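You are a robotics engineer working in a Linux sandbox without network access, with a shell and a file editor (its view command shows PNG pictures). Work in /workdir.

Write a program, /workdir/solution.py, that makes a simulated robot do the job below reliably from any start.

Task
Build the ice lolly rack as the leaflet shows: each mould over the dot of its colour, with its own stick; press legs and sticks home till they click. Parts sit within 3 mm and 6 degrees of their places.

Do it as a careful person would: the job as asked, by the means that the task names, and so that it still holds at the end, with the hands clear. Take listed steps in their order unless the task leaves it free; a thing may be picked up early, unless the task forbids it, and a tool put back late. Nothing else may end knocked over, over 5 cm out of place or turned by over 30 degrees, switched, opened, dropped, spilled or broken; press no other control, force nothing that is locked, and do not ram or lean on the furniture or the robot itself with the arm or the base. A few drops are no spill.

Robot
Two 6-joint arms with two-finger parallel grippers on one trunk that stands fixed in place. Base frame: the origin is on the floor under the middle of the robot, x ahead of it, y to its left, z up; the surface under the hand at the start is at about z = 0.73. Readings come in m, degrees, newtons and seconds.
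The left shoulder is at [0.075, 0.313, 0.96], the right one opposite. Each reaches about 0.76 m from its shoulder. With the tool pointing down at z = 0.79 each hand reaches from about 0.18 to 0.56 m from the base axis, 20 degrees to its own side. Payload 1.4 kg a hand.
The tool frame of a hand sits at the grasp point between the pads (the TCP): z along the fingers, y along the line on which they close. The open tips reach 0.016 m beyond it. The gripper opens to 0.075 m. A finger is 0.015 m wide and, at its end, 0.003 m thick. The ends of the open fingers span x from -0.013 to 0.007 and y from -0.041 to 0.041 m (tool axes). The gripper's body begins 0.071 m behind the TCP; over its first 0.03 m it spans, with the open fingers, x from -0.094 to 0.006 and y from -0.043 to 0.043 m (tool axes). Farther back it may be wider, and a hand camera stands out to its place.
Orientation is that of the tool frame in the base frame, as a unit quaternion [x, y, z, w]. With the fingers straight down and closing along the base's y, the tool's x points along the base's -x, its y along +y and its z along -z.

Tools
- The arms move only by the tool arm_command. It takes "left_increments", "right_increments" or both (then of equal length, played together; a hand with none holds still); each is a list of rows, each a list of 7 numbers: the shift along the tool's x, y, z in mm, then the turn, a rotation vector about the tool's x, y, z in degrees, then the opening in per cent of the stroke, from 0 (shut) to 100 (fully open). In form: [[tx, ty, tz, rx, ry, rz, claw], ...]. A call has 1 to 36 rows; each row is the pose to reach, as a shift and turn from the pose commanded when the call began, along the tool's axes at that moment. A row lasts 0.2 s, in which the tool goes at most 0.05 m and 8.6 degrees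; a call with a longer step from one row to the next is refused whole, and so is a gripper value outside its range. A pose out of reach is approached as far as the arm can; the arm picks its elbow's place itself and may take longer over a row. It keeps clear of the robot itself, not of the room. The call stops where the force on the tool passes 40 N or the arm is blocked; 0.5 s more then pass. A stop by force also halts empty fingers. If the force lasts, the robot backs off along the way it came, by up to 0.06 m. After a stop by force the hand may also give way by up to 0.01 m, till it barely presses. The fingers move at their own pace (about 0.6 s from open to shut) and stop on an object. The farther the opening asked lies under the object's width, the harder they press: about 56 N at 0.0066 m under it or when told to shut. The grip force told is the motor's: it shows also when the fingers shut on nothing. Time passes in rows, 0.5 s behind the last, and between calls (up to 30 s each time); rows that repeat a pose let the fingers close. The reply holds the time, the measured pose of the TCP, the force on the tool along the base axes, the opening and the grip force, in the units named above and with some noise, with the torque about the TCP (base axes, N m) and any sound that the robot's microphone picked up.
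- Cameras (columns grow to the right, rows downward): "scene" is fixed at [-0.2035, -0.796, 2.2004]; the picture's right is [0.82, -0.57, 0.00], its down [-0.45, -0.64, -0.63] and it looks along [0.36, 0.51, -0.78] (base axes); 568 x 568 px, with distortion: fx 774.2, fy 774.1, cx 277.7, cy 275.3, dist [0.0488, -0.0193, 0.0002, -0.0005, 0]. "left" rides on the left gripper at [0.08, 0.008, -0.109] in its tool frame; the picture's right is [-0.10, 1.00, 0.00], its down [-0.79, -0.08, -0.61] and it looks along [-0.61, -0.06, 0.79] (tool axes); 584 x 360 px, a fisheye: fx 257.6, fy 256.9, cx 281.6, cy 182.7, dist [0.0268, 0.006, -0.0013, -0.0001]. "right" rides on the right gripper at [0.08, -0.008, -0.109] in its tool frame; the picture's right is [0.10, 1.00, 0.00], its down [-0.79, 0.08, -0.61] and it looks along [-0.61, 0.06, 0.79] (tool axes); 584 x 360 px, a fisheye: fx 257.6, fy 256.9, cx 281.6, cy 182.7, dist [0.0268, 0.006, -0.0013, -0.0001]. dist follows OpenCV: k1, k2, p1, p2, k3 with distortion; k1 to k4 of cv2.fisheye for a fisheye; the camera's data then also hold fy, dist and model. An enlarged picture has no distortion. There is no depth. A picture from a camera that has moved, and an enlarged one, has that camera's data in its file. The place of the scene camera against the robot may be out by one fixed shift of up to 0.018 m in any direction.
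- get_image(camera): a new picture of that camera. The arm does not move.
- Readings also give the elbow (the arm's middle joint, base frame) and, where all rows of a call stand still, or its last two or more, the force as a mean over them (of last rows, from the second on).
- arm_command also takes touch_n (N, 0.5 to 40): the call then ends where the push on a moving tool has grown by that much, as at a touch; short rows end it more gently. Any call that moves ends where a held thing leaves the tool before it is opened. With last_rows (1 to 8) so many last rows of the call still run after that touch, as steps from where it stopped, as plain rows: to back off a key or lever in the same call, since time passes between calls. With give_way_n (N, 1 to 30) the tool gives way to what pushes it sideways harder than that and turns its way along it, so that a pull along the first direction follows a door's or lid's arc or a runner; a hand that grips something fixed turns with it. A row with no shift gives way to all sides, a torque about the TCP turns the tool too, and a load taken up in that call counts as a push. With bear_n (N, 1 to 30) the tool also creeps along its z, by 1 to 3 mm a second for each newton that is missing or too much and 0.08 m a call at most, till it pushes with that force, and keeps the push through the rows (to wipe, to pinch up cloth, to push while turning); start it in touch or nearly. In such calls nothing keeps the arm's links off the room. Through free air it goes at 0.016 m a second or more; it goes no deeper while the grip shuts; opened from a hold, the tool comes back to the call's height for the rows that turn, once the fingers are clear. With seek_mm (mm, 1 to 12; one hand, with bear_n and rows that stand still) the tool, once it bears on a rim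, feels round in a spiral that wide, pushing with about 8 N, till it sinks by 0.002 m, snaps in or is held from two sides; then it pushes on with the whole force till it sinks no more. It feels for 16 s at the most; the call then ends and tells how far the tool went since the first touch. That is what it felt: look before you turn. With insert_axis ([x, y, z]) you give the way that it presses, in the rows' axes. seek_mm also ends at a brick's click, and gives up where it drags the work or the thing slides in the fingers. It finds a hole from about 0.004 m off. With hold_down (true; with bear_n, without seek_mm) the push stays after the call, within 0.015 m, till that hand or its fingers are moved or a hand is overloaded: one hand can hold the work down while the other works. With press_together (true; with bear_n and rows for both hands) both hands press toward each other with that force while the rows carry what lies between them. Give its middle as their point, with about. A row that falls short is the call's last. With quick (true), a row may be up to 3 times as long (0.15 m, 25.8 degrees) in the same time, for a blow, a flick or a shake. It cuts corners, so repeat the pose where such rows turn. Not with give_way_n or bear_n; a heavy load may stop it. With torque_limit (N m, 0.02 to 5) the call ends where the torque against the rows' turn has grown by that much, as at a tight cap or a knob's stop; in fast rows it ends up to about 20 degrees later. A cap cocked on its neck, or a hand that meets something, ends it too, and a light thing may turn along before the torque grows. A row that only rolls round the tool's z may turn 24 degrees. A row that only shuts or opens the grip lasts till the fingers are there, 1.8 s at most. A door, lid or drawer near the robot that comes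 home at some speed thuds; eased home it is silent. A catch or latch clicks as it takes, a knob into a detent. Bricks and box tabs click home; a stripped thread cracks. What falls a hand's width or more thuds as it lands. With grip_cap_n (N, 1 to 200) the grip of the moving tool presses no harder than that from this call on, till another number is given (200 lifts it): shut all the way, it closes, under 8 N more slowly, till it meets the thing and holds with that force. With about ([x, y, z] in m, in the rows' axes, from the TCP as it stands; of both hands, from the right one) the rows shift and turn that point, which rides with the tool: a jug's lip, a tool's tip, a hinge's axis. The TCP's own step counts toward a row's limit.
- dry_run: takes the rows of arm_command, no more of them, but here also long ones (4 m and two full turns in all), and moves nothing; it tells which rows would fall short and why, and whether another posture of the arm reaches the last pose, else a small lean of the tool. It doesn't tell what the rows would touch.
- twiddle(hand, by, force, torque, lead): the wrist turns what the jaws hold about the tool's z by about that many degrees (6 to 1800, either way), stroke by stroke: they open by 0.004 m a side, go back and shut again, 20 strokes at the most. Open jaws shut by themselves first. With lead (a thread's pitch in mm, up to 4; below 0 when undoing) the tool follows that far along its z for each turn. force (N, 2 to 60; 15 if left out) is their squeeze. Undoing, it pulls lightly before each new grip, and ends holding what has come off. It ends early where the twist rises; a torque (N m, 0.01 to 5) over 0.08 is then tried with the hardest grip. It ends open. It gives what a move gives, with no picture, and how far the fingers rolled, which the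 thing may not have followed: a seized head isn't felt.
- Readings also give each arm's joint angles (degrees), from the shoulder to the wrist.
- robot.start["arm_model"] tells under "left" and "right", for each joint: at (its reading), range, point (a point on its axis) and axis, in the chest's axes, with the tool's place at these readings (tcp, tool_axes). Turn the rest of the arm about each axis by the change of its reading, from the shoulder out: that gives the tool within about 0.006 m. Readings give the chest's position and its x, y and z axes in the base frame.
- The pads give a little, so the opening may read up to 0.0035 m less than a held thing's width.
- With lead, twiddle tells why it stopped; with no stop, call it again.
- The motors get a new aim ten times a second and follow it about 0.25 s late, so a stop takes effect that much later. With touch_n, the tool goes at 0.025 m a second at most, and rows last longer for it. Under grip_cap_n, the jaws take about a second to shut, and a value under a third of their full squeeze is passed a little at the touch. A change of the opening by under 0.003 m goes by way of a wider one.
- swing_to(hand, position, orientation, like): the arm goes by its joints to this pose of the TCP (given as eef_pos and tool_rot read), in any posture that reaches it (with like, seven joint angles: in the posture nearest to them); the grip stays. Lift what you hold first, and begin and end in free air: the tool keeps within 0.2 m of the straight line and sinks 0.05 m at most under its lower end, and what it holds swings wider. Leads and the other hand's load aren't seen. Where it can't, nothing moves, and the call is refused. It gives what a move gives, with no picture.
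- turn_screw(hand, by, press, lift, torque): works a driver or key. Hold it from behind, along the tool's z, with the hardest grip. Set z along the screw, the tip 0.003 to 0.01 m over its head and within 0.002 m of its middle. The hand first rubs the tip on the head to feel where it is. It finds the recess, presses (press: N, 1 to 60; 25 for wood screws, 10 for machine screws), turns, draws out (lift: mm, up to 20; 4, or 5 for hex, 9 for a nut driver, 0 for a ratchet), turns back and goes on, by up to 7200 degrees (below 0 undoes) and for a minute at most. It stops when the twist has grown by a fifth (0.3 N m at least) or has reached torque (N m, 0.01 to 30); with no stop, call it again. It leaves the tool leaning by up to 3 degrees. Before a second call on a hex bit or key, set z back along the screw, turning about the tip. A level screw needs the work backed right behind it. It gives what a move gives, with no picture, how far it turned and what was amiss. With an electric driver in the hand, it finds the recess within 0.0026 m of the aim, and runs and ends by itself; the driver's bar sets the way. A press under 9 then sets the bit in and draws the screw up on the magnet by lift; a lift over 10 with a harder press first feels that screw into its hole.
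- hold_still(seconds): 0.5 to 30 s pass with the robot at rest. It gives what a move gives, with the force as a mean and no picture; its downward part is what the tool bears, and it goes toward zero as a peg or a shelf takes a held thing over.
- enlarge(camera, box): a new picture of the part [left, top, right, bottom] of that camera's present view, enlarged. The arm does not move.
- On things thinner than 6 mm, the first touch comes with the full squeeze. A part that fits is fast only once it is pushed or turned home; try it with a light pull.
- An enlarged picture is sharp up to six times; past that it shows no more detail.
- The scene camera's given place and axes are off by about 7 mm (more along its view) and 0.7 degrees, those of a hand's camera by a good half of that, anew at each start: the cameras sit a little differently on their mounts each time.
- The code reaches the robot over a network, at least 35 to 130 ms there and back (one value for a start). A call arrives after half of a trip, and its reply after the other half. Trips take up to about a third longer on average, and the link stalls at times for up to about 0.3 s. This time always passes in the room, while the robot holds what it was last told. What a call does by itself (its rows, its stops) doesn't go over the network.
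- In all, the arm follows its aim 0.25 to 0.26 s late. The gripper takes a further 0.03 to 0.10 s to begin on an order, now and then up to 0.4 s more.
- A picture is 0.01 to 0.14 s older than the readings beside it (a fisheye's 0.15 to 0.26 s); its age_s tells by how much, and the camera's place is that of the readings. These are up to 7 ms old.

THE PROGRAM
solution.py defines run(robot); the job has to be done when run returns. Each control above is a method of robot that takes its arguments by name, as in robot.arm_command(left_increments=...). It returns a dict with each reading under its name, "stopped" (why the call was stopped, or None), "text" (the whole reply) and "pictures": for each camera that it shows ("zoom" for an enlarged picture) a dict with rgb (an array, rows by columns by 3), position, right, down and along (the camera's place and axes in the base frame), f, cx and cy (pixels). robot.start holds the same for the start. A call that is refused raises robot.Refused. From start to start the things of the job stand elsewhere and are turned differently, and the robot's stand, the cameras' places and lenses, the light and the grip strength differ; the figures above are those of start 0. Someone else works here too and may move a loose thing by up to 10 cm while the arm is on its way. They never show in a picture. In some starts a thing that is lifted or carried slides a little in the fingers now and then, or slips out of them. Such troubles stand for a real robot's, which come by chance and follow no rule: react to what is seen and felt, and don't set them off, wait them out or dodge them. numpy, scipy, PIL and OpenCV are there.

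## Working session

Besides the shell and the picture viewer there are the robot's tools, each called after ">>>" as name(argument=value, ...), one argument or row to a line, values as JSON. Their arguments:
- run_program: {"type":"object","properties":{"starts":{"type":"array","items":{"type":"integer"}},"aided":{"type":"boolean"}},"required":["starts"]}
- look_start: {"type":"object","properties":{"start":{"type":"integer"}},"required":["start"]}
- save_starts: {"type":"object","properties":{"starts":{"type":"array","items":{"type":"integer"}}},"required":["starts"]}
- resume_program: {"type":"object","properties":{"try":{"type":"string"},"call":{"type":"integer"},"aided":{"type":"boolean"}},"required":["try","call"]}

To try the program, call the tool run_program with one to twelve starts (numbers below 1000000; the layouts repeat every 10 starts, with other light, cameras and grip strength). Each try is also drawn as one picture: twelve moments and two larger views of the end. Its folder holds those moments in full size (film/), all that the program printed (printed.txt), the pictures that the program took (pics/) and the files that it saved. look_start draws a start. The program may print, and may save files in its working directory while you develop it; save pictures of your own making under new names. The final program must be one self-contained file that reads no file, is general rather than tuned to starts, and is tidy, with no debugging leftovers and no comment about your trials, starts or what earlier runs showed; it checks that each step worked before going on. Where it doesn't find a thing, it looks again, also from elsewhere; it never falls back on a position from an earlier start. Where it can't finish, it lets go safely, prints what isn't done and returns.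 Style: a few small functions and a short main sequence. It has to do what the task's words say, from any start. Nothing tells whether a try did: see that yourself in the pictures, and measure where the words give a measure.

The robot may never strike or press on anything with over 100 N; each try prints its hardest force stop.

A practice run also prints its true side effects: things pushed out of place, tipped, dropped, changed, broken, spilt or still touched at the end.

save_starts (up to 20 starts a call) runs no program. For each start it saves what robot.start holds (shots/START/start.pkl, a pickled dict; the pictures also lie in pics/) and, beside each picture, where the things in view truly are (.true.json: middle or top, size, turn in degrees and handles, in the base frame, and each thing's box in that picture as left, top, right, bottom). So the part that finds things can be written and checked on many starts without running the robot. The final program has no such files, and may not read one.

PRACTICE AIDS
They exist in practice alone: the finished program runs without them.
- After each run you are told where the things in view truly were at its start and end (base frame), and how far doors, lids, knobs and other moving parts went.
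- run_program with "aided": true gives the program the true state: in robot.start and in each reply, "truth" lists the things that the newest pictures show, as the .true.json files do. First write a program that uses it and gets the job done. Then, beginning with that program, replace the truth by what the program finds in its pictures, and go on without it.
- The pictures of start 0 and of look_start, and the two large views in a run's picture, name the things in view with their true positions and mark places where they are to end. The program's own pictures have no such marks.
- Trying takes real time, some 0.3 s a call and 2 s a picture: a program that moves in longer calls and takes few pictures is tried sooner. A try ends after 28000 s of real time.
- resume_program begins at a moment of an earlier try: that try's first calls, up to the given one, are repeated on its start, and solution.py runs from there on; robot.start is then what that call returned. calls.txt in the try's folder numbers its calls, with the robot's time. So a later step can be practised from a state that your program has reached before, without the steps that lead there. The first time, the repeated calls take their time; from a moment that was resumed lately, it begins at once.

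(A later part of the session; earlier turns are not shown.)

```bash
cd /workdir && cat src/h_find.py src/i_plan.py src/j_parts.py
```

```text
# ---------------------------------------------------------------- finding the parts

def attitudes(tilts, rolls, step):
    return np.array([spin(2, yaw) @ spin(0, tilt) @ spin(2, roll) for tilt in tilts
                     for roll in (rolls if tilt % 180 else [0]) for yaw in range(0, 360 if tilt % 180 else 180, step)])


LYING_FLAT = attitudes([0], [0], 3)
ANY_WAY_UP = attitudes((0, 18, 65, 85, 104, 122, 180), (0, 45, 90, 135), 15)
TABLE_LOW, TABLE_HIGH = np.array([-0.21, -0.74, -0.022]), np.array([0.32, 0.475, 0.04])


def showing(views, point, within=0.6):
    """The pictures that have a point in them, nearest first."""
    views = [view for view in views if (np.abs(view.pixels(point) / view.size - 0.5) < 0.55).all()
             and length(point - view.T[:3, 3]) < within]
    return sorted(views, key=lambda view: length(point - view.T[:3, 3]))


def recognise(room, part, views, low=TABLE_LOW, high=TABLE_HIGH):
    """The pose at which the pictures show a part inside a box, and the share of its outline that they show."""
    shape, things, best = part.shape, room.things(part), (None, 0.0)
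    alike = [(other.pose, other.shape) for other in room.parts if other is not part and other.pose is not None
             and (other.look == part.look or part.look not in COLOURS)] + ([] if part.look in COLOURS else PALE_THINGS)
    blotted = [view.without(alike).without(things[len(GROUND):], part.look) for view in views]
    for spot in [None] if shape.rim else hot_spots(part.look, blotted, low, high, 6):
        if shape.rim:
            starts = guesses(shape, part.look, blotted, LYING_FLAT, (*low[:2], -0.017), (*high[:2], -0.003), 6, things, 0.007)
        else:
            starts = guesses(shape, part.look, showing(blotted, spot), ANY_WAY_UP, spot - 0.03, spot + 0.03, 9, things)
        for T in starts:
            near = showing(views, carry(T, shape.middle))[:7]
            T, score, _ = fit(shape, part.look, T, near, [10, 10, 10, 12, 12, 12], 0.008, things)
            score *= ramp(abs(clearance(carry_balls(T[None], shape.balls), things)[0]), 0.02, 0.006)
            if score > best[1]:
                best = T, score
        if best[1] > 0.62:
            break
    return best


def refit(room, part, views, spread):
    """The best pose near the one that the part is thought to have, and the share of its outline that shows there."""
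    starts = [part.pose] + [part.pose @ pose((0, 0, 0.07), (180, 0, 0))] * (part.shape is LEG)
    return best_fit(part.shape, part.look, starts, views, [spread] * 6, room.things(part), (0.006,), 1)[:2]


def find_parts(room, views, high=TABLE_HIGH):
    """Find in pictures of the whole table each loose part that is not where it was."""
    loose = sorted((part for part in room.parts if not part.done), key=lambda part: (part.look not in COLOURS, -part.shape.radius))
    for part in loose:
        if part.pose is not None and refit(room, part, showing(views, carry(part.pose, part.shape.middle))[:7], 4)[1] < 0.45:
            part.pose, part.score = None, 0.0
    for least in (0.45, 0.25):
        for part in loose:
            if part.score < 0.65:
                T, part.score = recognise(room, part, views, high=high)
                part.pose = T if part.score > least else None


def close_views(arm, points, count, but=None, margin=0.02, steepness=0.5):
    """Enlarged pictures of some points, from directions that differ."""
    middle, things, other = (points.min(0) + points.max(0)) / 2, arm.room.things(but), arm.other.balls()
    size = length(points - middle).max()
    q, eyes = (column[:150] for column in arm.lookouts(middle, (0.14 + 0.7 * size, 0.23 + 0.7 * size), margin, steepness))
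    sights = unit(eyes - middle)
    marks = points[thinned(points, size / 3)] + 0.003 * Z
    cost = 3 * np.array([(hidden(things, eye, marks, 0) | shaded(other, eye, marks)).mean() for eye in eyes]) - 0.3 * sights[:, 2]
    views = []
    for _ in range(3 * count):
        if len(views) < count and len(q):
            k = np.argmin(cost + length(q - arm.q) / 300)
            cost += 3 * (0.8 - length(sights - sights[k])).clip(0)
            with contextlib.suppress(NoWay):
                arm.travel(q[k])
                views.append(arm.look(points + 0.015 * unit(points - middle)))
    return views


def inspect(room, part):
    """Look at a part from close by, and round there if it isn't where it was. Tells if it was found."""
    shape, middle = part.shape, carry(part.pose, part.shape.middle)
    arm = room.arms[int(carry(inv(room.robot_pose), middle)[1] < 0)]
    arm.other.park()
    if arm.opening > 0.03:
        arm.set_opening(0.02)
    views = close_views(arm, shape.points(part.pose), 2, part)
    T, score = refit(room, part, views, 7)
    note("inspect", score, view=views[0] if views else None, draw=[(part.pose if T is None else T, shape)])
    for reach, enough in ((0.02, 0.8), (0.13, 0.6)):
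        if score < enough and views:
            if reach > 0.1:
                views += close_views(arm, middle + 0.11 * np.c_[OCTAGON, np.zeros(8)], 3, part)
            low, high = np.maximum(middle - reach, TABLE_LOW), middle + (reach, reach, 0.03)
            T, score = max((T, score), recognise(room, part, views, low, high), key=lambda found: found[1])
            note("inspect wider", reach, score, view=views[-1], draw=[(part.pose if T is None else T, shape)])
    part.pose, part.score = (T, score) if score > 0.55 else (None, 0.0)
    return part.pose is not None


def locate(room, part):
    """Make sure where a loose part is, looking over the whole table if need be."""
    if part.pose is None or not inspect(room, part):
        find_parts(room, survey(room.arms[0]) + survey(room.arms[1]), TABLE_HIGH + 0.07 * Z)
        if part.pose is None or not inspect(room, part):
            raise Trouble(f"the {part.name} is not to be seen")


def find_rack(arm):
    """Look for the rack round the place where it was."""
    room, base = arm.room, arm.room.parts[0]
    views = close_views(arm, BASE.points(base.pose, 0.08), 3, base, steepness=0.7)
    middle, best = carry(base.pose, BASE.middle), (None, 0.0)
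    for T in guesses(BASE, "white", views, spin(2, turn_of(base.pose)[2] + np.arange(-45, 46, 3)), middle - (0.11, 0.11, 0), middle + (0.11, 0.11, 0), 12):
        on_it = [(T @ part.seat, part.shape) for part in room.parts[1:] if part.done]
        best = max(best, fit(BASE, "white", T, views, [20, 20, 1, 0.2, 0.2, 6], 0.012, on_it)[:2], key=lambda found: found[1])
    note("find rack", best[1], view=views[0], draw=[(best[0], BASE)])
    if best[1] > 0.5:
        room.move_rack(best[0] @ inv(base.pose))


# ---------------------------------------------------------------- grips

HALF_TURNS = spin(2, [0, 180])
PAD_POINT = np.array([0.001, 0, 0.010])


def pad_points():
    """Points (x, z) on a finger's inner face, counted from the pad's point, in mm."""
    x, z = lattice((-59, -39), (7, 15), 2).reshape(-1, 2).T
    return np.c_[x, z][x >= np.interp(z, (-38, -22, 16), (-56, -37, -3))] - 1000 * PAD_POINT[::2]


def hand_balls(T, opening):
    """The balls of either gripper alone."""
    return np.concatenate([carry_balls(T, finger_pair(opening)), carry_balls(T, np.vstack([PALM, *CAMERA.values()]))], -2)


def backed(T, by):
    """The tool pose T drawn back along the fingers."""
    return T @ pose((0, 0, -by))


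class Grips:
    """The ways to grip a shape.

    A grip is seven numbers: the axis of closing (0 for y, 1 for x), which way round the hand is, the place of
    the pads on that face (two, in mm), the angle from which the fingers come, and two angles of skew.
    """

    def __init__(self, shape, random):
        self.shape, self.pad = shape, pad_points()
        self.low = np.floor(1000 * shape.corners.min(0)).astype(int) - 3
        high = np.ceil(1000 * shape.corners.max(0)).astype(int) + 3
        solid = np.array([shape.distance(slab / 1000) < 1e-5 for slab in lattice(self.low, high, 1)])
        self.faces = [solid.sum(1), solid.sum(0)]
        spots = [(axis, *(cell + self.low[[axis, 2]])) for axis, face in enumerate(self.faces)
                 for cell in np.argwhere((face > 0) & (face < 64))]
        axis, u, z = np.array(spots)[random.integers(len(spots), size=12000)].T
        numbers = np.c_[axis, random.integers(2, size=len(u)), u, z, random.uniform(0, 360, len(u)), 0 * u, 0 * u]
        T, width, cost = self.make(numbers)
        keep = np.flatnonzero(cost < 1.5)[:4000]
        for by in (0, 0.02, 0.05):
            keep = keep[clearance(hand_balls(backed(T[keep], by), width[keep] + 0.012), [(pose(), shape)]) > 0.002]
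        self.numbers = numbers[keep]
        best = keep[np.argsort(cost[keep])]
        best = best[thinned(np.c_[numbers[best, :2] * 99, numbers[best, 2:4] / (shape.radius * 400), numbers[best, 4] / 15], 1)]
        self.T, self.width, self.cost, self.shared = T[best], width[best], cost[best], {}

    def make(self, numbers):
        """The tool poses in the shape's frame, the widths gripped and the costs."""
        axis, flip, u, z, angle, roll, yaw = numbers.T
        square = shifted(spin(1, angle) @ spin(2, 180 * flip), np.c_[u, 0 * u, z] / 1000)
        covered = np.rint(self.pad @ np.swapaxes(square[:, :3:2, :3:2], 1, 2) + np.c_[u, z][:, None]).astype(int)
        most, least = np.zeros((2,) + covered.shape[:2])
        for k, face in enumerate(self.faces):
            cells = tuple(np.moveaxis((covered[axis == k] - self.low[[k, 2]]).clip(0, np.array(face.shape) - 1), -1, 0))
            most[axis == k], least[axis == k] = ndimage.maximum_filter(face, 3)[cells], face[cells]
        width = most.max(1)
        touch = (least >= width[:, None] - 2) & (least > 0) & (self.pad[:, 1] > -22)
        count = touch.sum(1) + 1e-6
        spread = np.sqrt((touch @ (self.pad ** 2).sum(1) / count - ((touch @ self.pad / count[:, None]) ** 2).sum(1)).clip(0.01))
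        lever = length((touch[..., None] * covered).sum(1) / count[:, None] / 1000 - (0, self.shape.middle[2]))
        skew = np.hypot(roll, yaw)
        cost = 2.5 / count + (0.5 + 2 * lever * self.shape.radius / 0.003) / spread + (skew / 25) ** 2 + (skew > 28) * 9 + (width > 63) * 9
        T = spin(2, 90 * axis) @ square @ spin(0, roll) @ spin(2, yaw) @ pose(-PAD_POINT)
        return T, (width - 0.5) / 1000, cost

    def beside(self, grip, width):
        """The cost of each grip for a second hand, while one hand has the part by this grip."""
        key = grip.round(4).tobytes()
        if key not in self.shared:
            first = np.vstack([hand_balls(grip, width), hand_balls(grip, width + 0.011), hand_balls(backed(grip, 0.025), width + 0.011)])
            free, space = np.arange(len(self.T)), np.full(len(self.T), 0.012)
            for by, wider in ((0, 0.011), (0, 0), (0.025, 0.011)):
                second = hand_balls(backed(self.T[free], by), self.width[free] + wider)
                space[free] = np.minimum(space[free], clearance(second, [], first, 0.012))
                free = free[space[free] > 0.003]
            self.shared[key] = np.where(space > 0.003, 1.5 + self.cost + 0.005 / space.clip(0.003), 99)
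        return self.shared[key]


def opening_for(width, numbers):
    return np.minimum(width + 0.011 + 0.0005 * np.hypot(numbers[..., 5], numbers[..., 6]), STROKE)


def tightness(spare, space):
    """The cost of a posture near the joints' ends or near an obstacle; over 10 where it can't be taken."""
    lack = (1.5 - spare).clip(0) / 3 + (0.001 - space).clip(0) * 1000
    return np.where(lack > 0, 10 + lack, (3 / spare.clip(1) + 0.003 / space.clip(0.001) - 0.3).clip(0))


def pose_costs(arm, T, opening, things):
    """The cost of each of several tool poses."""
    q, spare = arm.solve(T)
    space, able = np.full(len(T), -0.03), np.flatnonzero(spare > -20)
    if len(able):
        balls = arm.balls(q[able], np.broadcast_to(opening, len(T))[able])
        space[able] = clearance(balls, things + arm.stand, most=0.015)
    return tightness(spare, space)


def place_costs(arm, part, grips, width):
    """For each of the part's two ways round and each grip, the cost of putting it in its place."""
    costs, things = [], arm.room.things(part)
    for turn in HALF_TURNS:
        T = part.goal @ turn @ grips
        cost = 0.8 * (1 + T[:, 2, 2]) + ramp(arm.solve(T)[0][:, 2], 60, 30) + pose_costs(arm, T, width + 0.008, things)
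        for other, opening in ((shifted(T, (part.kind.entry + 0.02) * Z), width), (backed(T, 0.04), width + 0.008)):
            able = cost < 10
            more = pose_costs(arm, other[able], np.broadcast_to(opening, len(T))[able], things)
            cost[able] += np.where(more < 10, 0.3 * more, more)
        costs.append(cost)
    return np.array(costs)


def pick_grips(arm, part, things):
    """Grips with which the arm can take hold of the part, and their costs, cheapest first."""
    grips, random = part.kind.grips, arm.room.random
    tried = np.tile(grips.numbers, (3, 1))
    tried[len(grips.numbers):, 5:] = random.normal(0, 12, (2 * len(grips.numbers), 2))
    numbers, costs = np.zeros((0, 7)), np.zeros(0)
    for scale in (1.5, 1.5, 1, 1, 0.6, 0.6, 0.3):
        T, width, cost = grips.make(tried)
        T, spare = part.pose @ T, arm.solve(part.pose @ T)[1]
        keep = np.flatnonzero((cost < 3) & (spare > -20) & (T[:, 2, 2] < 0.3))[:2500]
        if not len(keep):
            break
        opening = opening_for(width[keep], tried[keep])
        cost = cost[keep] + pose_costs(arm, T[keep], opening, things + [(part.pose, part.shape)])
        numbers, costs = np.vstack([numbers, tried[keep]]), np.r_[costs, cost]
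        order = np.argsort(costs)
        order = order[np.sort(thinned(numbers[order, :5] / (0.1, 0.1, 400 * part.shape.radius, 400 * part.shape.radius, 20), 1))][:80]
        numbers, costs = numbers[order], costs[order]
        tried = numbers[np.minimum(*random.integers(len(numbers), size=(2, 500)))]
        tried = tried + scale * random.normal(size=tried.shape) * (0, 0, 2, 2, 5, 5, 5)
    return numbers, costs


def onward_costs(arm, part):
    """The cost of bringing the part to its place once the arm has it, for each grip, with one handover at the most."""
    grips = part.kind.grips
    own, others = (place_costs(hand, part, grips.T, grips.width).min(0) for hand in (arm, arm.other))
    best = np.argsort(others + grips.cost)[:120:3]
    passed = [grips.beside(grips.T[k], grips.width[k]) - grips.cost + grips.cost[k] + others[k] for k in best]
    return np.minimum(own, np.min(passed, 0))


def meeting(giver, grip, width):
    """A pose in the air at which the giver's load can be taken with a grip, or None."""
    room, taker, part = giver.room, giver.other, giver.load
    places = carry(room.robot_pose, room.random.uniform((0.2, -0.22, 0.86), (0.46, 0.22, 1.08), (3, len(ANY_TURNS), 3)))
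    poses = shifted(ANY_TURNS, places).reshape(-1, 4, 4)
    ends = [(giver, inv(giver.in_hand), 0), (taker, grip, 0), (taker, grip, 0.06), (giver, inv(giver.in_hand), 0.05)]
    for arm, T, by in ends:
        poses = poses[arm.solve(backed(poses @ T, by))[1] > 5]
    postures = [arm.solve(backed(poses @ T, by)) for arm, T, by in ends]
    cost = sum(3 / spare + ramp(q[:, 2], 60, 30) for q, spare in postures) + 4 * poses[:, 2, 3]
    cost += length(postures[0][0] - giver.q) / 300 + ramp(np.abs(carry(inv(part.goal), poses[:, :3, 3])[:, 0]), 0.1, 0.06)
    things = room.things(part)
    for k in np.argsort(cost)[:150]:
        given, taken, coming, going = (arm.balls(q[k], wide) for (arm, _, _), (q, _), wide in zip(
            ends, postures, np.array([giver.width, width, width, giver.width]) + 0.011))
        bodies = np.vstack([given, taken, coming, going, carry_balls(poses[k], part.shape.balls)])
        apart = min(clearance(a[None, 2 * len(FINGER):], [], b[2 * len(FINGER):])[0] for a, b in ((given, taken), (given, coming), (going, taken)))
        if apart > 0.015 and clearance(bodies[None], things + giver.stand)[0] > 0.025:
            return poses[k]


# ---------------------------------------------------------------- the kinds of parts

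class Kind:
    """A shape, the ways to grip it, and how it goes into its place.

    entry is how far it goes down in all, and snug how much of that is a close fit. nose is the place (y, z) in the
    shape that meets its seat first. tilt is how it is held meanwhile, in degrees about x and y.
    """

    def __init__(self, name, shape, look, entry=0, snug=0, nose=(0, 0), tilt=(0, 0), clicks=False):
        self.name, self.shape, self.look, self.tilt, self.clicks = name, shape, look, np.array(tilt), clicks
        self.entry, self.snug, self.nose = entry / 1000, snug / 1000, np.array([0, *nose]) / 1000

    def grips(self):
        return Grips(self.shape, np.random.default_rng(0))


class Part:
    """A part, its seat in the base's frame, and the part that it goes onto."""

    def __init__(self, kind, onto=None, y=0, z=0, colour=None):
        self.kind, self.shape, self.look = kind, kind.shape, colour or kind.look
        self.name = f"{colour} {kind.name}" if colour else kind.name
        self.onto, self.seat = onto, pose((0, y / 1000, z / 1000))
        self.pose, self.score, self.done, self.failures = None, 0.0, False, 0

    @property
    def goal(self):
        return self.onto.goal @ inv(self.onto.seat) @ self.seat if self.onto else self.pose


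def leaflet_steps(colours):
    """The parts for each step of the leaflet, given the colours of the dots."""
    base = Part(Kind("base", BASE, "white"))
    base.pose, base.score, base.done = pose(), 1.0, True
    pan = Part(Kind("pan", PAN, "grey", 12.5, 12.5, (0, 0), (1.5, 5)), base, 0, -12.5)
    leg = Kind("leg", LEG, "grey", 12, 12, (0, -12), (8, 5), clicks=True)
    plate = Part(Kind("plate", PLATE, "white", 14, 14, (SLOT_Y, -6), (-7, -5)), base, 0, 76)
    mould = Kind("mould", MOULD, None, 65)
    stick = Kind("stick", STICK, None, 58, 5.8, (0, -5.8), (3, 4), clicks=True)
    moulds = [Part(mould, plate, y, 76, colour) for y, colour in zip(HOLE_Y, colours)]
    sticks = [Part(stick, onto, y, 91, onto.look) for y, onto in zip(HOLE_Y, moulds)]
    return [[base], [pan], [Part(leg, base, y, 0) for y in (SLOT_Y, -SLOT_Y)], [plate], moulds, sticks]
```

```bash
cd /workdir && cat src/k_moves.py src/l_place.py src/m_main.py
```

```text
# ---------------------------------------------------------------- taking hold and letting go

def way_out(arm, T, opening, things, load=None):
    """Two poses by which the tool gets from T into free air, with a load of balls in its frame; or None."""
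    back = -T[:3, 2]
    homeward = unit((carry(arm.footing(arm.errors), SHOULDER[arm.hand]) - T[:3, 3]) * (1, 1, 0))
    first = back if load is None else Z
    sides = unit(BEVELS[BEVELS[:, 2] >= 0] + 0.15 * Z)
    plain = [(0.035 * first, 0.03 * then) for then in (first, Z, unit(Z + homeward))]
    winding = [(far * way, 0.06 * then) for way in (first, back, unit(back + Z), *sides) for far in (0.012, 0.03, 0.06)
               for then in (Z, unit(Z + homeward), back)]
    for legs in (np.array(plain), np.array(winding)):
        share = np.array([0, 0.08, 0.2, 0.35, 0.5, 0.65, 0.8, 1])[:, None]
        shifts = np.concatenate([share * legs[:, :1], legs[:, :1] + share[2:] * legs[:, 1:]], 1)
        poses = shifted(T, shifts)
        q, spare = arm.solve(poses)
        bodies = [arm.balls(q, opening)] + ([] if load is None else [carry_balls(poses, load)])
        good, roomy = (spare > 1).all(1), 0
        for balls in bodies:
            space = clearance(balls, things + arm.stand, arm.other.balls(), 0.015)
            good &= (space >= np.minimum(space[:, :1], 0.003) - 0.0006).all(1) & (space[:, -1] > 0.006)
            roomy += np.sqrt(space.clip(0)).mean(1)
        if good.any():
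            k = np.argmax(np.where(good, roomy + 0.02 * unit(legs[:, 0]) @ first, -1))
            return poses[k, [len(share) - 1, -1]]


def withdraw(arm):
    """Draw the hand, with what it holds, into free air."""
    load = arm.load and carry_balls(arm.in_hand, arm.load.shape.balls)
    way = way_out(arm, arm.tool, max(arm.opening, arm.width), arm.room.things(arm.load), load)
    arm.trace([shifted(arm.tool, 0.04 * Z) if arm.load else backed(arm.tool, 0.04)] if way is None else way, 0.009)


def let_go(arm, wider=0.009):
    """Open the fingers a little and draw the hand away."""
    arm.set_opening(arm.width + wider)
    arm.load.pose = arm.load.goal if arm.load.done else arm.tool @ arm.in_hand
    arm.load = None
    withdraw(arm)


def watch(arm, *more):
    """Measure with the other hand's camera how the load lies in the hand. Returns the pictures, which show more points too."""
    part, T = arm.load, arm.tool @ arm.in_hand
    views = close_views(arm.other, np.vstack([part.shape.points(T), *more]), 2, part, 0.04, 0.15)
    if len(views) < 2:
        views.append(arm.look(part.shape.points(T, 0.015)))
    slips = [arm.tool @ pose(PAD_POINT) @ nudge((x, 0, z, 0, turn, 0)) @ pose(-PAD_POINT) @ arm.in_hand
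             for turn in (0, 10, -10, 25, -25, 45, -45, 70, -70) for x, z in ((0, 0), (0, 8), (8, 0), (-8, 0))]
    found, score, _ = best_fit(part.shape, part.look, slips, views, [5] * 6, arm.room.things(part), (0.006,), 0.72)
    for view in views: note("watch", score, step_of(inv(arm.tool) @ found @ inv(arm.in_hand)) if score else "", arm.width, view=view, draw=[(T if found is None else found, part.shape)])
    if score < 0.45:
        if arm.width < 0.001:
            arm.lose()
        raise Trouble(f"the {part.name} is not seen well in the hand")
    arm.in_hand = inv(arm.tool) @ found
    return views


def grasp(arm, part, grip, width, way_in, square):
    """Go to a part, see just where it is, and shut the fingers on it. square is the grip without its skew."""
    planned = part.pose
    arm.travel(arm.solve(way_in[1])[0])
    view = arm.look(part.shape.points(planned, 0.014))
    T, score, _ = best_fit(part.shape, part.look, [planned], [view], [1.5] * 6, arm.room.things(part), (0.005, 0.008), 0.7)
    note("pre-grasp", score, step_of(inv(planned) @ T) if score else "", view=view, draw=[(planned if T is None else T, part.shape)])
    if score < 0.4:
        raise Trouble(f"the {part.name} is no longer where it was")
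    arm.trace([T @ inv(planned) @ way_in[0], T @ grip], 0.007)
    arm.settle(T @ grip, 0.0015)
    miss, opening = step_of(inv(arm.tool) @ T @ grip), arm.opening
    if length(miss[:3]) < 6:
        arm.set_opening(0)
    note("gripped", miss, arm.width, width)
    if length(miss[:3]) >= 6 or abs(arm.width - width) > 0.005:
        arm.set_opening(opening)
        arm.trace(T @ inv(planned) @ way_in, 0.007)
        raise Trouble(f"the fingers have missed the {part.name}")
    arm.load, arm.in_hand = part, nudge(miss * (1, 0, 1, 0, 1, 0)) @ inv(square)
    return T @ inv(planned)


def pick_up(arm, part, numbers):
    """Pick a part up with a grip. Returns False, with nothing touched, if there is no way to it."""
    arm.other.park()
    things = arm.room.things(part)
    (grip, square), (width, _), _ = part.kind.grips.make(numbers * np.array([[1] * 7, [1] * 5 + [0] * 2]))
    opening, T = opening_for(width, numbers), part.pose @ grip
    way_in = way_out(arm, T, opening, things + [(part.pose, part.shape)])
    lift = way_out(arm, T, width, things if part.failures < 2 else arm.room.fixed, carry_balls(inv(grip), part.shape.balls))
    if way_in is None or lift is None:
        return False
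    arm.set_opening(opening)
    try:
        arm.route(arm.solve(way_in[1])[0], 0.02)
    except NoWay:
        return False
    arm.trace(grasp(arm, part, grip, width, way_in, square) @ lift, 0.009)
    return True


def fetch(room, part):
    """Pick the part up in the way that suits the rest of its journey best. A hard one is left for later at first."""
    options, grips = [], part.kind.grips
    for arm in room.arms:
        numbers, costs = pick_grips(arm, part, room.things(part))
        able = np.flatnonzero(costs < (10 if part.failures else 2.5))[:40]
        if len(able):
            T, width, _ = grips.make(numbers[able] * (1, 1, 1, 1, 1, 0, 0))
            onward = place_costs(arm, part, T, width).min(0)
            if (costs[able] + onward).min() > costs[0] + 2.5:
                after = onward_costs(arm.other, part)
                onward = np.minimum(onward, [(grips.beside(*grip) + after).min() for grip in zip(T, width)])
            options += zip(costs[able] + onward, [arm] * len(able), numbers[able])
    for cost, arm, numbers in sorted(options, key=lambda option: option[0])[:20]:
        note("try", arm.hand, cost, numbers)
        if cost < 20 and pick_up(arm, part, numbers):
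            return arm
    raise NoWay(f"neither hand can get at the {part.name}")


def hand_over(giver, grip, width, T):
    """Pass the load at the pose T to the other hand, which takes it with a grip; not so if it has slid in the fingers."""
    taker, part, before = giver.other, giver.load, giver.in_hand
    if clearance(giver.balls(giver.solve(T @ inv(before))[0])[None], [], taker.balls(), 0.1)[0] < 0.1:
        taker.park()
    giver.travel(giver.solve(T @ inv(before))[0])
    taker.set_opening(width + 0.012)
    watch(giver)
    far, angle = gap(before, giver.in_hand)
    if far > 0.004 or angle > 6:
        return giver
    part.pose = giver.tool @ giver.in_hand
    grasp(taker, part, grip, width, np.array([backed(part.pose @ grip, by) for by in (0.03, 0.06)]), grip)
    let_go(giver, 0.012)
    return taker


def ready_hand(arm):
    """Pass the load from hand to hand till it is held so that it can go into its place."""
    part, grips = arm.load, arm.load.kind.grips
    for _ in range(7):
        grip, width = inv(arm.in_hand), arm.width + 0.001
        own = place_costs(arm, part, grip[None], np.array([width])).min()
        passed = grips.beside(grip, width) + onward_costs(arm.other, part) if own > 3 else np.zeros(0)
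        better = [k for k in np.argsort(passed)[:30] if passed[k] < (own - 0.5 if own < 10 else 20)]
        meetings = ((k, meeting(arm, grips.T[k], grips.width[k])) for k in better)
        k, T = next(((k, T) for k, T in meetings if T is not None), (None, None))
        note("own", arm.hand, own, "pass", None if k is None else (passed[k], grips.width[k], step_of(grips.T[k]), step_of(T)))
        if T is None and own < 10:
            return arm
        if T is None:
            break
        arm = hand_over(arm, grips.T[k], grips.width[k], T)
        dump(arm.room, "passed " + part.name)
    raise NoWay(f"the {part.name} can't be brought into a fitting grip")


def put_down(arm):
    """Lay the load on a free spot of the board."""
    room, shape = arm.room, arm.load.shape
    arm.other.park()
    poses = ANY_WAY_UP[room.random.integers(len(ANY_WAY_UP), size=9000)] @ pose(-shape.middle)
    height = -shape.points(poses)[..., 2].min(1)
    poses = shifted(poses, np.c_[room.random.uniform((-0.16, -0.4), (0.05, 0.4), (len(poses), 2)), height + BOARD_Z / 1000 + 0.001])
    keep = np.flatnonzero(arm.solve(shifted(poses, 0.05 * Z) @ inv(arm.in_hand))[1] > 3)
    keep = keep[np.argsort(height[keep])[:1500]]
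    space = clearance(carry_balls(poses[keep], shape.balls), room.things(arm.load)[len(GROUND):], most=0.04)
    cost = pose_costs(arm, poses[keep] @ inv(arm.in_hand), arm.width + 0.009, room.things(arm.load))
    T = poses[keep[np.argmin(cost + 100 * height[keep] + 0.05 / space.clip(0.001))]] @ inv(arm.in_hand)
    arm.travel(arm.solve(shifted(T, 0.05 * Z))[0])
    arm.trace([T], 0.007)
    let_go(arm)


# ---------------------------------------------------------------- putting a part in its place

CORNERS = np.array([(1, 1), (-1, -1), (1, -1), (-1, 1)])
ASIDE, SUNK = 0.0035, 0.005
SIDE_FORCES = np.array([(0, 0), (0.7, 0.7), (1.4, 1.4), (2, 2), (2, -1.5), (2.5, 2.5)])


def held_at(arm, nose, shift, turn=(0, 0, 0)):
    """The tool's pose with the load's nose shifted from its place, and the load turned about the nose."""
    return arm.load.goal @ pose(nose + shift, turn) @ pose(-nose) @ inv(arm.in_hand)


def offset(arm, nose, T=None):
    """How far the load's nose is from its place, now or with the tool at T."""
    return carry(inv(arm.load.goal) @ (arm.tool if T is None else T) @ arm.in_hand, nose) - nose


def push(arm, nose, T, force, rows):
    arm.push(T, carry(arm.in_hand, nose), arm.load.goal[:3, :3] @ force, rows)


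def feel_in(arm, nose, low, inside, toward):
    """Lower the tool to the pose low, then draw the nose sideways till it sinks to the pose inside. Tells if it did."""
    arm.trace([low], 0.0025)
    show("low", arm, nose)
    for force in SIDE_FORCES * toward:
        push(arm, nose, inside, (*force, -2.5), 4)
        show("feel %s" % force, arm, nose)
        off = offset(arm, nose) - offset(arm, nose, inside)
        if off[2] < 0.0018 or (off[:2] * toward).max() > 0.005:
            break
    return off[2] < 0.0018


def leading(kind, corner):
    """The nose and the turn with which a part goes toward a corner of its seat."""
    return kind.nose * (1, -corner[1], 1), np.r_[kind.tilt * corner[::-1] * (-1, 1), 0]


def easy_corners(arm):
    """The corners of the seat, those first toward which the arm tilts the load most easily."""
    kind, poses = arm.load.kind, []
    for corner in CORNERS:
        nose, turn = leading(kind, corner)
        poses += [held_at(arm, nose, (*(-ASIDE * corner), height), turn) for height in (kind.snug, kind.entry + 0.008)]
    return CORNERS[np.argsort(pose_costs(arm, np.array(poses), arm.width, arm.room.things(arm.load)).reshape(4, 2).sum(1))]


def ease_in(arm, corner):
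    """Dip a corner of the tilted load into its seat, and draw it to the seat's sides. Tells if it sank in."""
    kind = arm.load.kind
    nose, turn = leading(kind, corner)
    above, over, low = (held_at(arm, nose, (*(-ASIDE * corner), height), turn)
                        for height in (kind.entry + 0.01, kind.snug + 0.007, kind.snug - 0.003))
    arm.trace([above, over], 0.006)
    show("over", arm, nose)
    if not feel_in(arm, nose, low, held_at(arm, nose, (0, 0, kind.snug - SUNK), turn), corner):
        return False
    if not nose[1]:
        return True
    # The plate now hangs on one leg, and its other end is let down in the same way.
    first, span = np.r_[offset(arm, nose)[:2], 0.004], 2 * abs(nose[1])
    over, low, inside = (held_at(arm, nose, first, np.r_[np.degrees((height - first[2]) / span), 0, np.degrees(aside / span) * corner[0]] * corner[1] + turn * Y)
                         for height, aside in ((kind.snug + 0.007, ASIDE), (kind.snug - 0.003, ASIDE), (kind.snug - SUNK, 0)))
    arm.trace([over], 0.004)
    show("over 2", arm, nose * (1, -1, 1))
    return feel_in(arm, nose * (1, -1, 1), low, inside, corner * (1, -1))


def press_home(arm):
    """Set the load upright and press it down, harder and harder if it is to click. Tells if it is home."""
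    room, kind = arm.room, arm.load.kind
    nose = kind.nose * Z
    push(arm, nose, held_at(arm, nose, offset(arm, nose)), -1.5 * Z, 7)
    show("upright", arm, nose)
    for force in (4, 8, 12, 17, 23, 30) if kind.clicks else (3, 5):
        if "snap" not in room.sounds and (force < 10 or offset(arm, nose)[2] < 0.005):
            push(arm, nose, held_at(arm, nose, offset(arm, nose)), -force * Z, 4)
            show("press %g" % force, arm, nose)
    return "snap" in room.sounds if kind.clicks else offset(arm, nose)[2] < 0.003


def line_up(arm):
    """Hold the load over its place, and measure both with the other hand's camera."""
    room, part, onto = arm.room, arm.load, arm.load.onto
    q = arm.solve(held_at(arm, np.zeros(3), (part.kind.entry + 0.022) * Z))[0]
    if clearance(arm.balls(q)[None], [], arm.other.balls(), 0.04)[0] < 0.035:
        arm.other.park()
    arm.travel(q)
    seat = part.shape.points(part.goal, 0.015)
    views = watch(arm, seat[seat[:, 2] > onto.shape.points(onto.pose)[:, 2].max() - 0.02])
    starts = [onto.pose @ pose((x, y, 0)) for x, y in [(0, 0), *(0.009 * OCTAGON)]]
    T, score, _ = best_fit(onto.shape, onto.look, starts, views, [4, 4, 1, 0.05, 0.05, 0.5 if onto.shape.rim else 0.05],
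                           room.things(onto), (0.006,), 0.6)
    for view in views: note("onto", score, step_of(inv(onto.pose) @ T) if score else "", view=view, draw=[(onto.pose if T is None else T, onto.shape)])
    if score < 0.4:
        find_rack(arm.other)
        raise Trouble(f"the {onto.name} is no longer where it was")
    room.move_rack(T @ inv(onto.pose))


def put_in(arm):
    """Bring the load into its place and let go of it there."""
    room, part, kind = arm.room, arm.load, arm.load.kind
    costs = place_costs(arm, part, inv(arm.in_hand)[None], np.array([arm.width]))[:, 0]
    arm.in_hand = arm.in_hand @ HALF_TURNS[costs.argmin()]
    for attempt in range(4):
        line_up(arm)
        if place_costs(arm, part, inv(arm.in_hand)[None], np.array([arm.width]))[0, 0] > 13:
            raise Trouble(f"the {part.name} has slid in the fingers")
        dump(room, "above " + part.name)
        room.sounds = ""
        if not kind.snug:
            arm.trace([held_at(arm, kind.nose, height * Z) for height in (kind.entry + 0.01, 0.001)], 0.007)
        part.done = (not kind.snug or ease_in(arm, easy_corners(arm)[attempt])) and press_home(arm) or "snap" in room.sounds
        push(arm, kind.nose, arm.tool, np.zeros(3), 5)
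        show("relaxed", arm, kind.nose * Z)
        if part.done:
            return let_go(arm)
        arm.trace([shifted(arm.tool, (kind.entry + 0.02 - offset(arm, kind.nose * Z)[2]) * Z)], 0.006)
    raise Trouble(f"the {part.name} does not go into its place")


def sits(room, part, views):
    """Whether the pictures show the part in its place."""
    T, score, _ = fit(part.shape, part.look, part.goal, views, [1] * 6, 0.004, room.things(part))
    note("sits", part.name, score, step_of(inv(part.goal) @ T), view=views[0], draw=[(T, part.shape)])
    return score > 0.35 and gap(T, part.goal)[0] < 0.005


# ---------------------------------------------------------------- the job

def take_stock(room):
    """Calibrate the arms, read the dots and find the parts. Returns the steps of the leaflet."""
    find_base(room)
    views = []
    for arm in room.arms:
        calibrate_arm(arm)
        views += survey(arm)
    steps = leaflet_steps(dot_colours(views))
    room.fixed, room.parts = GROUND + WOODWORK + PALE_THINGS, sum(steps, [])
    find_parts(room, views)
    note([(part.name, round(float(part.score), 2)) for part in room.parts])
    dump(room, "surveyed")
    return steps


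def bring(room, part):
    """Take a part from wherever it is to its place, and see that it sits there."""
    arm = next((arm for arm in room.arms if arm.load is part), None)
    if arm is None:
        locate(room, part)
        arm = fetch(room, part)
        dump(room, "held " + part.name)
    arm = ready_hand(arm)
    put_in(arm)
    points = part.shape.points(part.goal)
    if not sits(room, part, [arm.other.look(part.shape.points(part.goal, 0.015))]):
        arm.other.park()
        find_rack(arm)
        part.done = sits(room, part, close_views(arm, points, 2, part))
    if not part.done:
        raise Trouble(f"the {part.name} does not sit in its place")
    dump(room, "done " + part.name)


def get_clear(room, keep):
    """After a step that failed, bring the hands into free air, and lay down what they hold unless it is to be kept."""
    for arm in sorted(room.arms, key=lambda arm: arm.load is not None):
        with contextlib.suppress(Trouble):
            if arm.load and (arm.load.done or arm.other.load):
                let_go(arm)
            elif arm.room_for(arm.q[None], 0.02)[0] < 0.012:
                withdraw(arm)
            if arm.load and not keep:
                put_down(arm)


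def do_step(room, parts):
    """Fit the parts of one step. One that makes trouble is tried again, after the others unless it is in a hand."""
    waiting = [part for part in parts if part.onto and part.onto.done and not part.done]
    while waiting:
        part = waiting.pop(0)
        note("=====", part.name, part.failures)
        try:
            bring(room, part)
        except Trouble as trouble:
            print(f"{trouble}.")
            note("TROUBLE", trouble)
            part.failures += 1
            get_clear(room, keep=part.failures % 3 > 0)
            if part.failures < 9 and not part.done:
                waiting.insert(0 if any(arm.load for arm in room.arms) else len(waiting), part)


def build(room, steps):
    for step in steps:
        do_step(room, step)
        if not any(part.done for part in step) or (len(step) < 3 and not all(part.done for part in step)):
            return


def run(robot):
    room = Room(robot)
    try:
        build(room, take_stock(room))
    except Trouble as trouble:
        print(f"{trouble}.")
    get_clear(room, keep=False)
    for arm in room.arms:
        with contextlib.suppress(Trouble):
            arm.park()
    missing = [part.name for part in room.parts if not part.done] if room.parts else ["all parts"]
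    print("Not in place: " + ", ".join(missing) + "." if missing else "The rack is built.")
```

```bash
cd /workdir && cat exp/devlog.py exp/e9.py fake.py dev2.py rp.py lg.sh; cat dev.py
```

```text
import pickle, time, traceback, os, json
np.set_printoptions(precision=2,suppress=True,linewidth=170)
BUDGET=[9e9]; _N=[0]; _ROOM=[None]; LOG=open('log.txt','w')
def note(*a,view=None,draw=()):
    f=lambda x: '%.4g'%x if isinstance(x,float) else str(x)
    tag=''
    if view is not None:
        from PIL import Image
        im=view.rgb.copy()
        for T,s in draw:
            for p in outline(view,s,T)[1]: cv2.circle(im,tuple(np.rint(p*16).astype(int)),14,(255,0,255),-1,cv2.LINE_AA,4)
        _N[0]+=1; tag='[%03d]'%_N[0]; Image.fromarray(im).save('n%03d.jpg'%_N[0],quality=88)
    r=_ROOM[0]; print('#%d t%.0f r%.0f c%.0f'%(r.robot.n,r.reply['t'],time.time()-r.robot.t0,time.process_time()) if r else '',*map(f,a),tag,file=LOG,flush=True)
class Logged:
    def __init__(self, robot):
        self._r=robot; self.start=robot.start; self.Refused=robot.Refused; self.n=0; self.t0=time.time(); self.f=open('replies.txt','w'); self.tf=open('truth.jsonl','w')
    def __getattr__(self,name):
        def f(**k):
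            if time.time()-self.t0>BUDGET[0]: raise TimeoutError('budget')
            r=getattr(self._r,name)(**k); self.n+=1
            if name in('get_image','enlarge') and r.get('truth'): print(json.dumps([self.n,r['truth']],default=str),file=self.tf,flush=True)
            short={a:(b if not a.endswith('increments') else (len(b),b[-1])) for a,b in k.items()}
            print('##',self.n,name,short,'\n',r['text'] if name not in('get_image','enlarge') else '',file=self.f,flush=True)
            return r
        return f
def show(tag,arm,nose):
    r=arm.room.reply
    note('  ',tag,offset(arm,nose)*1e3,turn_of(inv(arm.load.goal)@arm.tool@arm.in_hand),r[arm.hand+'_force'],arm.room.sounds)
def dump(room,name):
    d=dict(robot_pose=room.robot_pose,reply={k:v for k,v in room.reply.items() if k!='pictures'},n=room.robot.n,
      arms=[dict({k:v for k,v in a.__dict__.items() if k not in('room','load')},load=room.parts.index(a.load) if a.load else None) for a in room.arms],
      parts=[{k:v for k,v in p.__dict__.items() if k not in('kind','shape','onto')} for p in room.parts])
    for a in d['arms']:
        v=copy.copy(a['fisheye']); v.smooth=v.depth=v.rgb=None; v.maps={}; a['fisheye']=v.__dict__
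    pickle.dump(d,open('state_%04d_%s.pkl'%(room.robot.n,name.replace(' ','_')),'wb'))
def restore(robot,path):
    d=pickle.load(open(path,'rb'))
    room=Room.__new__(Room); room.robot=robot; room.reply={**d['reply']}; room.random=np.random.default_rng(0); room.sounds=''; room.robot_pose=d['robot_pose']; robot.n=d['n']
    room.fixed=GROUND+WOODWORK+PALE_THINGS; room.arms=[]; room.steps=leaflet_steps(list(COLOURS)); room.parts=sum(room.steps,[])
    if len(d['parts'])==16:
        for p,s in zip(room.parts[1:],d['parts']): p.pose,p.score=s['pose'],s['score']
    else:
        for p,s in zip(room.parts,d['parts']): p.__dict__.update(s)
    for s in d['arms']:
        a=Arm.__new__(Arm); a.__dict__.update(s); a.room=room; v=View.__new__(View); v.__dict__.update(s['fisheye']); a.fisheye=v; a.load=None if s['load'] is None else room.parts[s['load']]; room.arms.append(a); a.__dict__.setdefault('aim',tool_of(a.hand,room.reply)); a.__dict__.setdefault('in_hand',None)
    _ROOM[0]=room
    return room
_run=run; _init=Room.__init__
def _init2(self,robot): _init(self,robot); _ROOM[0]=self
Room.__init__=_init2
def run(robot):
    try: _run(Logged(robot))
    except Exception: traceback.print_exc(file=LOG); LOG.flush(); print('CRASH')
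BUDGET[0]=32*60
def dev_step(room,part,most=3):
    while not part.done and part.failures<most:
        note("=====", part.name, part.failures)
        try: bring(room,part)
        except Trouble as trouble:
            note("TROUBLE",trouble); part.failures+=1; get_clear(room,keep=part.failures<most)
def build(room,steps):
    for part in sum(steps[1:4],[]):
        if part.kind.name!='plate' or all(p.done for p in steps[2]): dev_step(room,part)
    order=np.random.default_rng(int(time.time()*1e3)).permutation(6)
    for k in order:
        m,s=steps[4][k],steps[5][k]
        if steps[3][0].done: dev_step(room,m,2)
        if m.done: dev_step(room,s,2)
        elif not steps[3][0].done:
            try:
                note('===== trial',s.name); locate(room,s); arm=ready_hand(fetch(room,s)); note('READY'); put_down(arm)
            except Trouble as trouble: note("TROUBLE",trouble); get_clear(room,keep=False)
"""offline kinematic stand-in: perception stubbed, planning real"""
import sys, os, time, pickle, traceback
sys.path.insert(0,'/workdir')
import lib
from dev import *
T0=time.time()
class Fake:
    Refused=RuntimeError
    def __init__(s,start,room): s.start=start; s.room=room; s.n=0; s.t=0; s.aim={h:tool_of(h,start) for h in SIDE}; s.open={h:.075 for h in SIDE}; s.stop={h:0 for h in SIDE}; s.pics=0; s.text=''
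    def reply(s):
        r=dict(stopped=None,text=s.text,t=s.t); s.text=''
        for h,T in s.aim.items():
            q,sp=inverse(h,T); sg=-SIDE[h]
            if sp<-2: print('   !!! joint limit',h,q,sp)
            r[h+'_eef_pos']=T[:3,3]; r[h+'_tool_rot']=Rotation.from_matrix(T[:3,:3]).as_quat(); r[h+'_opening']=max(s.open[h],s.stop[h]); r[h+'_force']=np.zeros(3)
            r[h+'_joint angles']=[sg*q[0],q[1],0,q[2],q[3],90+sg*q[4],sg*q[5]]
        s.n+=1; return r
    def arm_command(s,**k):
        for h in SIDE:
            rows=k.get(h+'_increments')
            if rows:
                P=np.array([np.eye(4)]+[nudge(r[:6]) for r in rows]); far,ang=gap(P[:-1],P[1:])
                assert far.max()<=.05 and ang.max()<=8.6 and len(rows)<=36,(far,ang)
                s.aim[h]=s.aim[h]@P[-1]; s.open[h]=rows[-1][6]/100*.075; s.t+=.2*len(rows)+.65
                if s.open[h]>s.stop[h]+.002 and s.open[h]>0 and getattr(s,'held',{}).get(h): s.stop[h]=0; s.held[h]=False
        return s.reply()
    def hold_still(s,seconds): s.t+=seconds+.15; return s.reply()
def note(*a,view=None,draw=()):
    f=lambda x: '%.4g'%x if isinstance(x,float) else str(x)
    if a[0] in('watch','onto','pre-grasp','sits','inspect','gripped'): return
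    print('#%d t%.0f c%.0f'%(R.robot.n,R.robot.t,time.time()-T0),*map(f,a),flush=True)
def show(tag,arm,nose):
    if tag.startswith('press'): arm.room.sounds+='heard: snap' if arm.load.kind.clicks else ''
lib.note=note; lib.show=show; lib.dump=lambda *a:None
def look(self,points=None):
    self.room.call('hold_still',seconds=.5); self.room.robot.pics+=1; self.room.robot.n+=1
    v=View.__new__(View); v.T=self.camera_at(self.read,self.errors); v.size=np.array([584,360]); v.f=self.fisheye.f; v.centre=self.fisheye.centre; v.dist=self.fisheye.dist; return v
Arm.look=look
lib.fit=lambda shape,look,T,*a,**k:(T,.95,np.eye(6))
lib.best_fit=lambda shape,look,starts,*a,**k:(starts[0],.95,np.eye(6))
def push(self,T,point,force,rows):
    if force[2]<-2.9: T=held_at(self,np.zeros(3),np.zeros(3))
    self.follow(np.linspace(self.q,self.solve(T)[0],rows+1)[1:])
Arm.push=push
_grasp=lib.grasp
def grasp(arm,part,grip,width,*a):
    _so=arm.set_opening
    def so(o,**k):
        if o==0: R.robot.stop[arm.hand]=width-.001; R.robot.held[arm.hand]=True
        _so(o,**k)
    arm.set_opening=so
    try: return _grasp(arm,part,grip,width,*a)
    finally: del arm.set_opening
lib.grasp=grasp
def setup(i):
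    global R
    room=load(i); room.views=None; F=pickle.load(open(f'/workdir/v/found{i}.pkl','rb'))
    room.steps=leaflet_steps(list(COLOURS)); room.parts=sum(room.steps,[])
    for p,k in zip(room.parts[1:],(13,14,15,12,*range(12))):
        T=shifted(F[k],.001*Z); h=clearance(carry_balls(T[None],p.shape.balls),room.fixed)[0]; p.pose=shifted(T,-Z*min(h,0)); p.score=.9
    room.robot=Fake(room.robot.start,room); room.robot.held={}; room.reply=room.robot.reply(); R=room
    return room
if __name__=='__main__':
  for i in map(int,sys.argv[1:]):
    room=setup(i); print('LAYOUT',i); T0=time.time()
    try: build(room,room.steps)
    except Exception: traceback.print_exc(file=sys.stdout)
    print('END',i,[p.name for p in room.parts if not p.done],'calls',room.robot.n,'pics',room.robot.pics,'t',round(room.robot.t),'cpu',round(time.time()-T0),flush=True)
from dev import *
import lib, io, re, time
exec(open('/workdir/exp/devlog.py').read().split("def restore")[0].replace("LOG=open('log.txt','w')","LOG=sys.stdout"))
exec("def restore"+open('/workdir/exp/devlog.py').read().split("def restore")[1].split("_run=run")[0])
class R0:
    Refused=RuntimeError; n=0; t0=0
def state(run,pat,k=0):
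    f=sorted(glob.glob(f'/workdir/runs/{run}/state_*{pat}*.pkl'))[k]; return restore(R0(),f)
"""views of a recorded run, rebuilt with the run's calibration"""
from dev2 import *
from t21 import parse
class Rec:
    def __init__(s,run):
        s.run=run; s.room=state(run,'surveyed'); s.R={d['n']:d for d in parse(f'/workdir/runs/{run}/replies.txt')}
        pics=[p for p in sorted(glob.glob(f'/workdir/runs/{run}/pics/*.png'),key=lambda p:int(os.path.basename(p).split('_')[0])) if not os.path.basename(p).startswith('000')]
        s.pics=dict(zip([n for n,d in s.R.items() if d['name'] in('get_image','enlarge')],pics))
    def goto(s,n):
        while 'left_eef_pos' not in s.R[n]: n-=1
        s.room.reply=s.R[n]
        for a in s.room.arms: a.aim=tool_of(a.hand,s.R[n])
    def arm(s,n): return s.room.arms[s.R[n]['args']['camera']=='right']
    def view(s,n): s.goto(n); return s.arm(n).view_of(loadpic(s.pics[n]))
#!/bin/bash
# lg.sh run from to : compact log
awk -v a=$2 -v b=$3 '{n=substr($1,2)+0; if(n>=a&&n<=b){$2="";$3="";$4=""; print}}' runs/$1/log.txt | sed -E 's/np.float64//g; s/([0-9]\.[0-9]{2})[0-9]+/\1/g; s/ +/ /g' | awk '{k=$0; sub(/\[[0-9][0-9][0-9]\]$/,"",k); if(k!=p) print; p=k}' | cut -c1-${4:-130}
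from lib import *
import json, pickle, glob, os, sys
from PIL import Image
np.set_printoptions(precision=2,suppress=True,linewidth=170)
def loadpic(p):
    d=json.load(open(p[:-4]+'.json')); d['rgb']=np.array(Image.open(p).convert('RGB')); return d
def save(p,a): Image.fromarray(np.ascontiguousarray(a).astype(np.uint8)).save(p)
def rect(v,O,u,w,ur,wr,s=4,grid=10):
    """plane O + a*u + b*w ; a to the right, b up; ranges in mm"""
    a=np.arange(ur[0]*s,ur[1]*s)/s; b=np.arange(wr[1]*s,wr[0]*s,-1)/s
    P=np.array(O)+a[None,:,None]*np.array(u)/1e3+b[:,None,None]*np.array(w)/1e3
    px=v.pixels(P).astype(np.float32); im=cv2.remap(v.rgb,px[...,0],px[...,1],cv2.INTER_CUBIC)
    if grid:
        o=im.copy()
        for g in range(-1000,1000,grid):
            x=int((g-ur[0])*s); y=int((wr[1]-g)*s)
            cv2.line(o,(x,0),(x,9999),(0,0,255),1); cv2.line(o,(0,y),(9999,y),(0,0,255),1)
        im=cv2.addWeighted(im,.78,o,.22,0)
        for g in range(-1000,1000,grid*2):
            x=int((g-ur[0])*s); y=int((wr[1]-g)*s)
            cv2.putText(im,str(g),(x+1,10),0,.35,(255,0,0)); cv2.putText(im,str(g),(1,y-1),0,.35,(255,0,0))
    return im
def tile(ims,cols):
    h=max(i.shape[0] for i in ims); w=max(i.shape[1] for i in ims); rows=-(-len(ims)//cols)
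    o=np.zeros((h*rows,w*cols,3),np.uint8)
    for k,i in enumerate(ims): o[k//cols*h:k//cols*h+i.shape[0],k%cols*w:k%cols*w+i.shape[1]]=i
    return o
def draw(v,items,scale=1,col=(255,0,255)):
    im=cv2.resize(v.rgb,None,fx=scale,fy=scale,interpolation=cv2.INTER_CUBIC)
    for T,shape in items:
        _,px,n,_=outline(v,shape,T)
        for p in (px+.5)*scale-.5: cv2.circle(im,tuple(np.rint(p*16).astype(int)),12,col,-1,cv2.LINE_AA,4)
    return im
class FakeRobot:
    Refused=RuntimeError
    def __init__(self,start): self.start=start
def mkview(d):
    v=View.__new__(View); v.__dict__.update(d); v.maps={}
    if v.smooth is None: v.smooth=cv2.GaussianBlur(v.rgb.astype(np.float32),(0,0),.8); v.depth=v.depth.astype(np.float32)
    return v
def load(i,run='011'):
    d=pickle.load(open(f'/workdir/runs/{run}_start{10+i}/data.pkl','rb')); room=Room(FakeRobot(d['start'])); room.robot_pose=d['robot_pose']
    for a,s in zip(room.arms,d['arms']): a.__dict__.update(s)
    room.fixed=GROUND+WOODWORK+PALE_THINGS
    room.views=[mkview(v) for h,v in d['views']]; room.fingers=[(h,mkview(v),T,w) for h,v,T,w in d['fingers']]
    tr={}
    for f in glob.glob(f'/workdir/shots/{i}/pics/*.true.json'):
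        for t in json.load(open(f))['things']: tr[(t['name'],tuple(t['centre']))]=t
    c=[t for t in tr.values() if t['name']=='rack plate'][0]['centre']; room.origin=np.array([c[0]+.125,c[1],.759])
    room.truth=[dict(t,at=np.array(t['centre'])-room.origin) for t in tr.values()]
    return room
def plot(series,title='',size=(400,300)):
    im=np.full((size[1],size[0],3),255,np.uint8); P=np.vstack([np.c_[x,y] for x,y in series]); lo,hi=P.min(0),P.max(0); rng=np.random.default_rng(0)
    f=lambda p:np.rint([20,size[1]-20]+(p-lo)/(hi-lo+1e-9)*[size[0]-40,40-size[1]]).astype(int)
    z=f(np.zeros(2)); cv2.line(im,(int(z[0]),0),(int(z[0]),999),(200,200,200)); cv2.line(im,(0,int(z[1])),(999,int(z[1])),(200,200,200))
    for x,y in series:
        c=tuple(int(a) for a in rng.integers(0,220,3)); p=f(np.c_[x,y]); cv2.polylines(im,[p],False,c,1,cv2.LINE_AA)
        for q in p: cv2.circle(im,tuple(map(int,q)),2,c,-1)
    cv2.putText(im,f'{title} x {lo[0]:.2f}..{hi[0]:.2f} y {lo[1]:.2f}..{hi[1]:.2f}',(5,12),0,.42,(0,0,0)); return im
```

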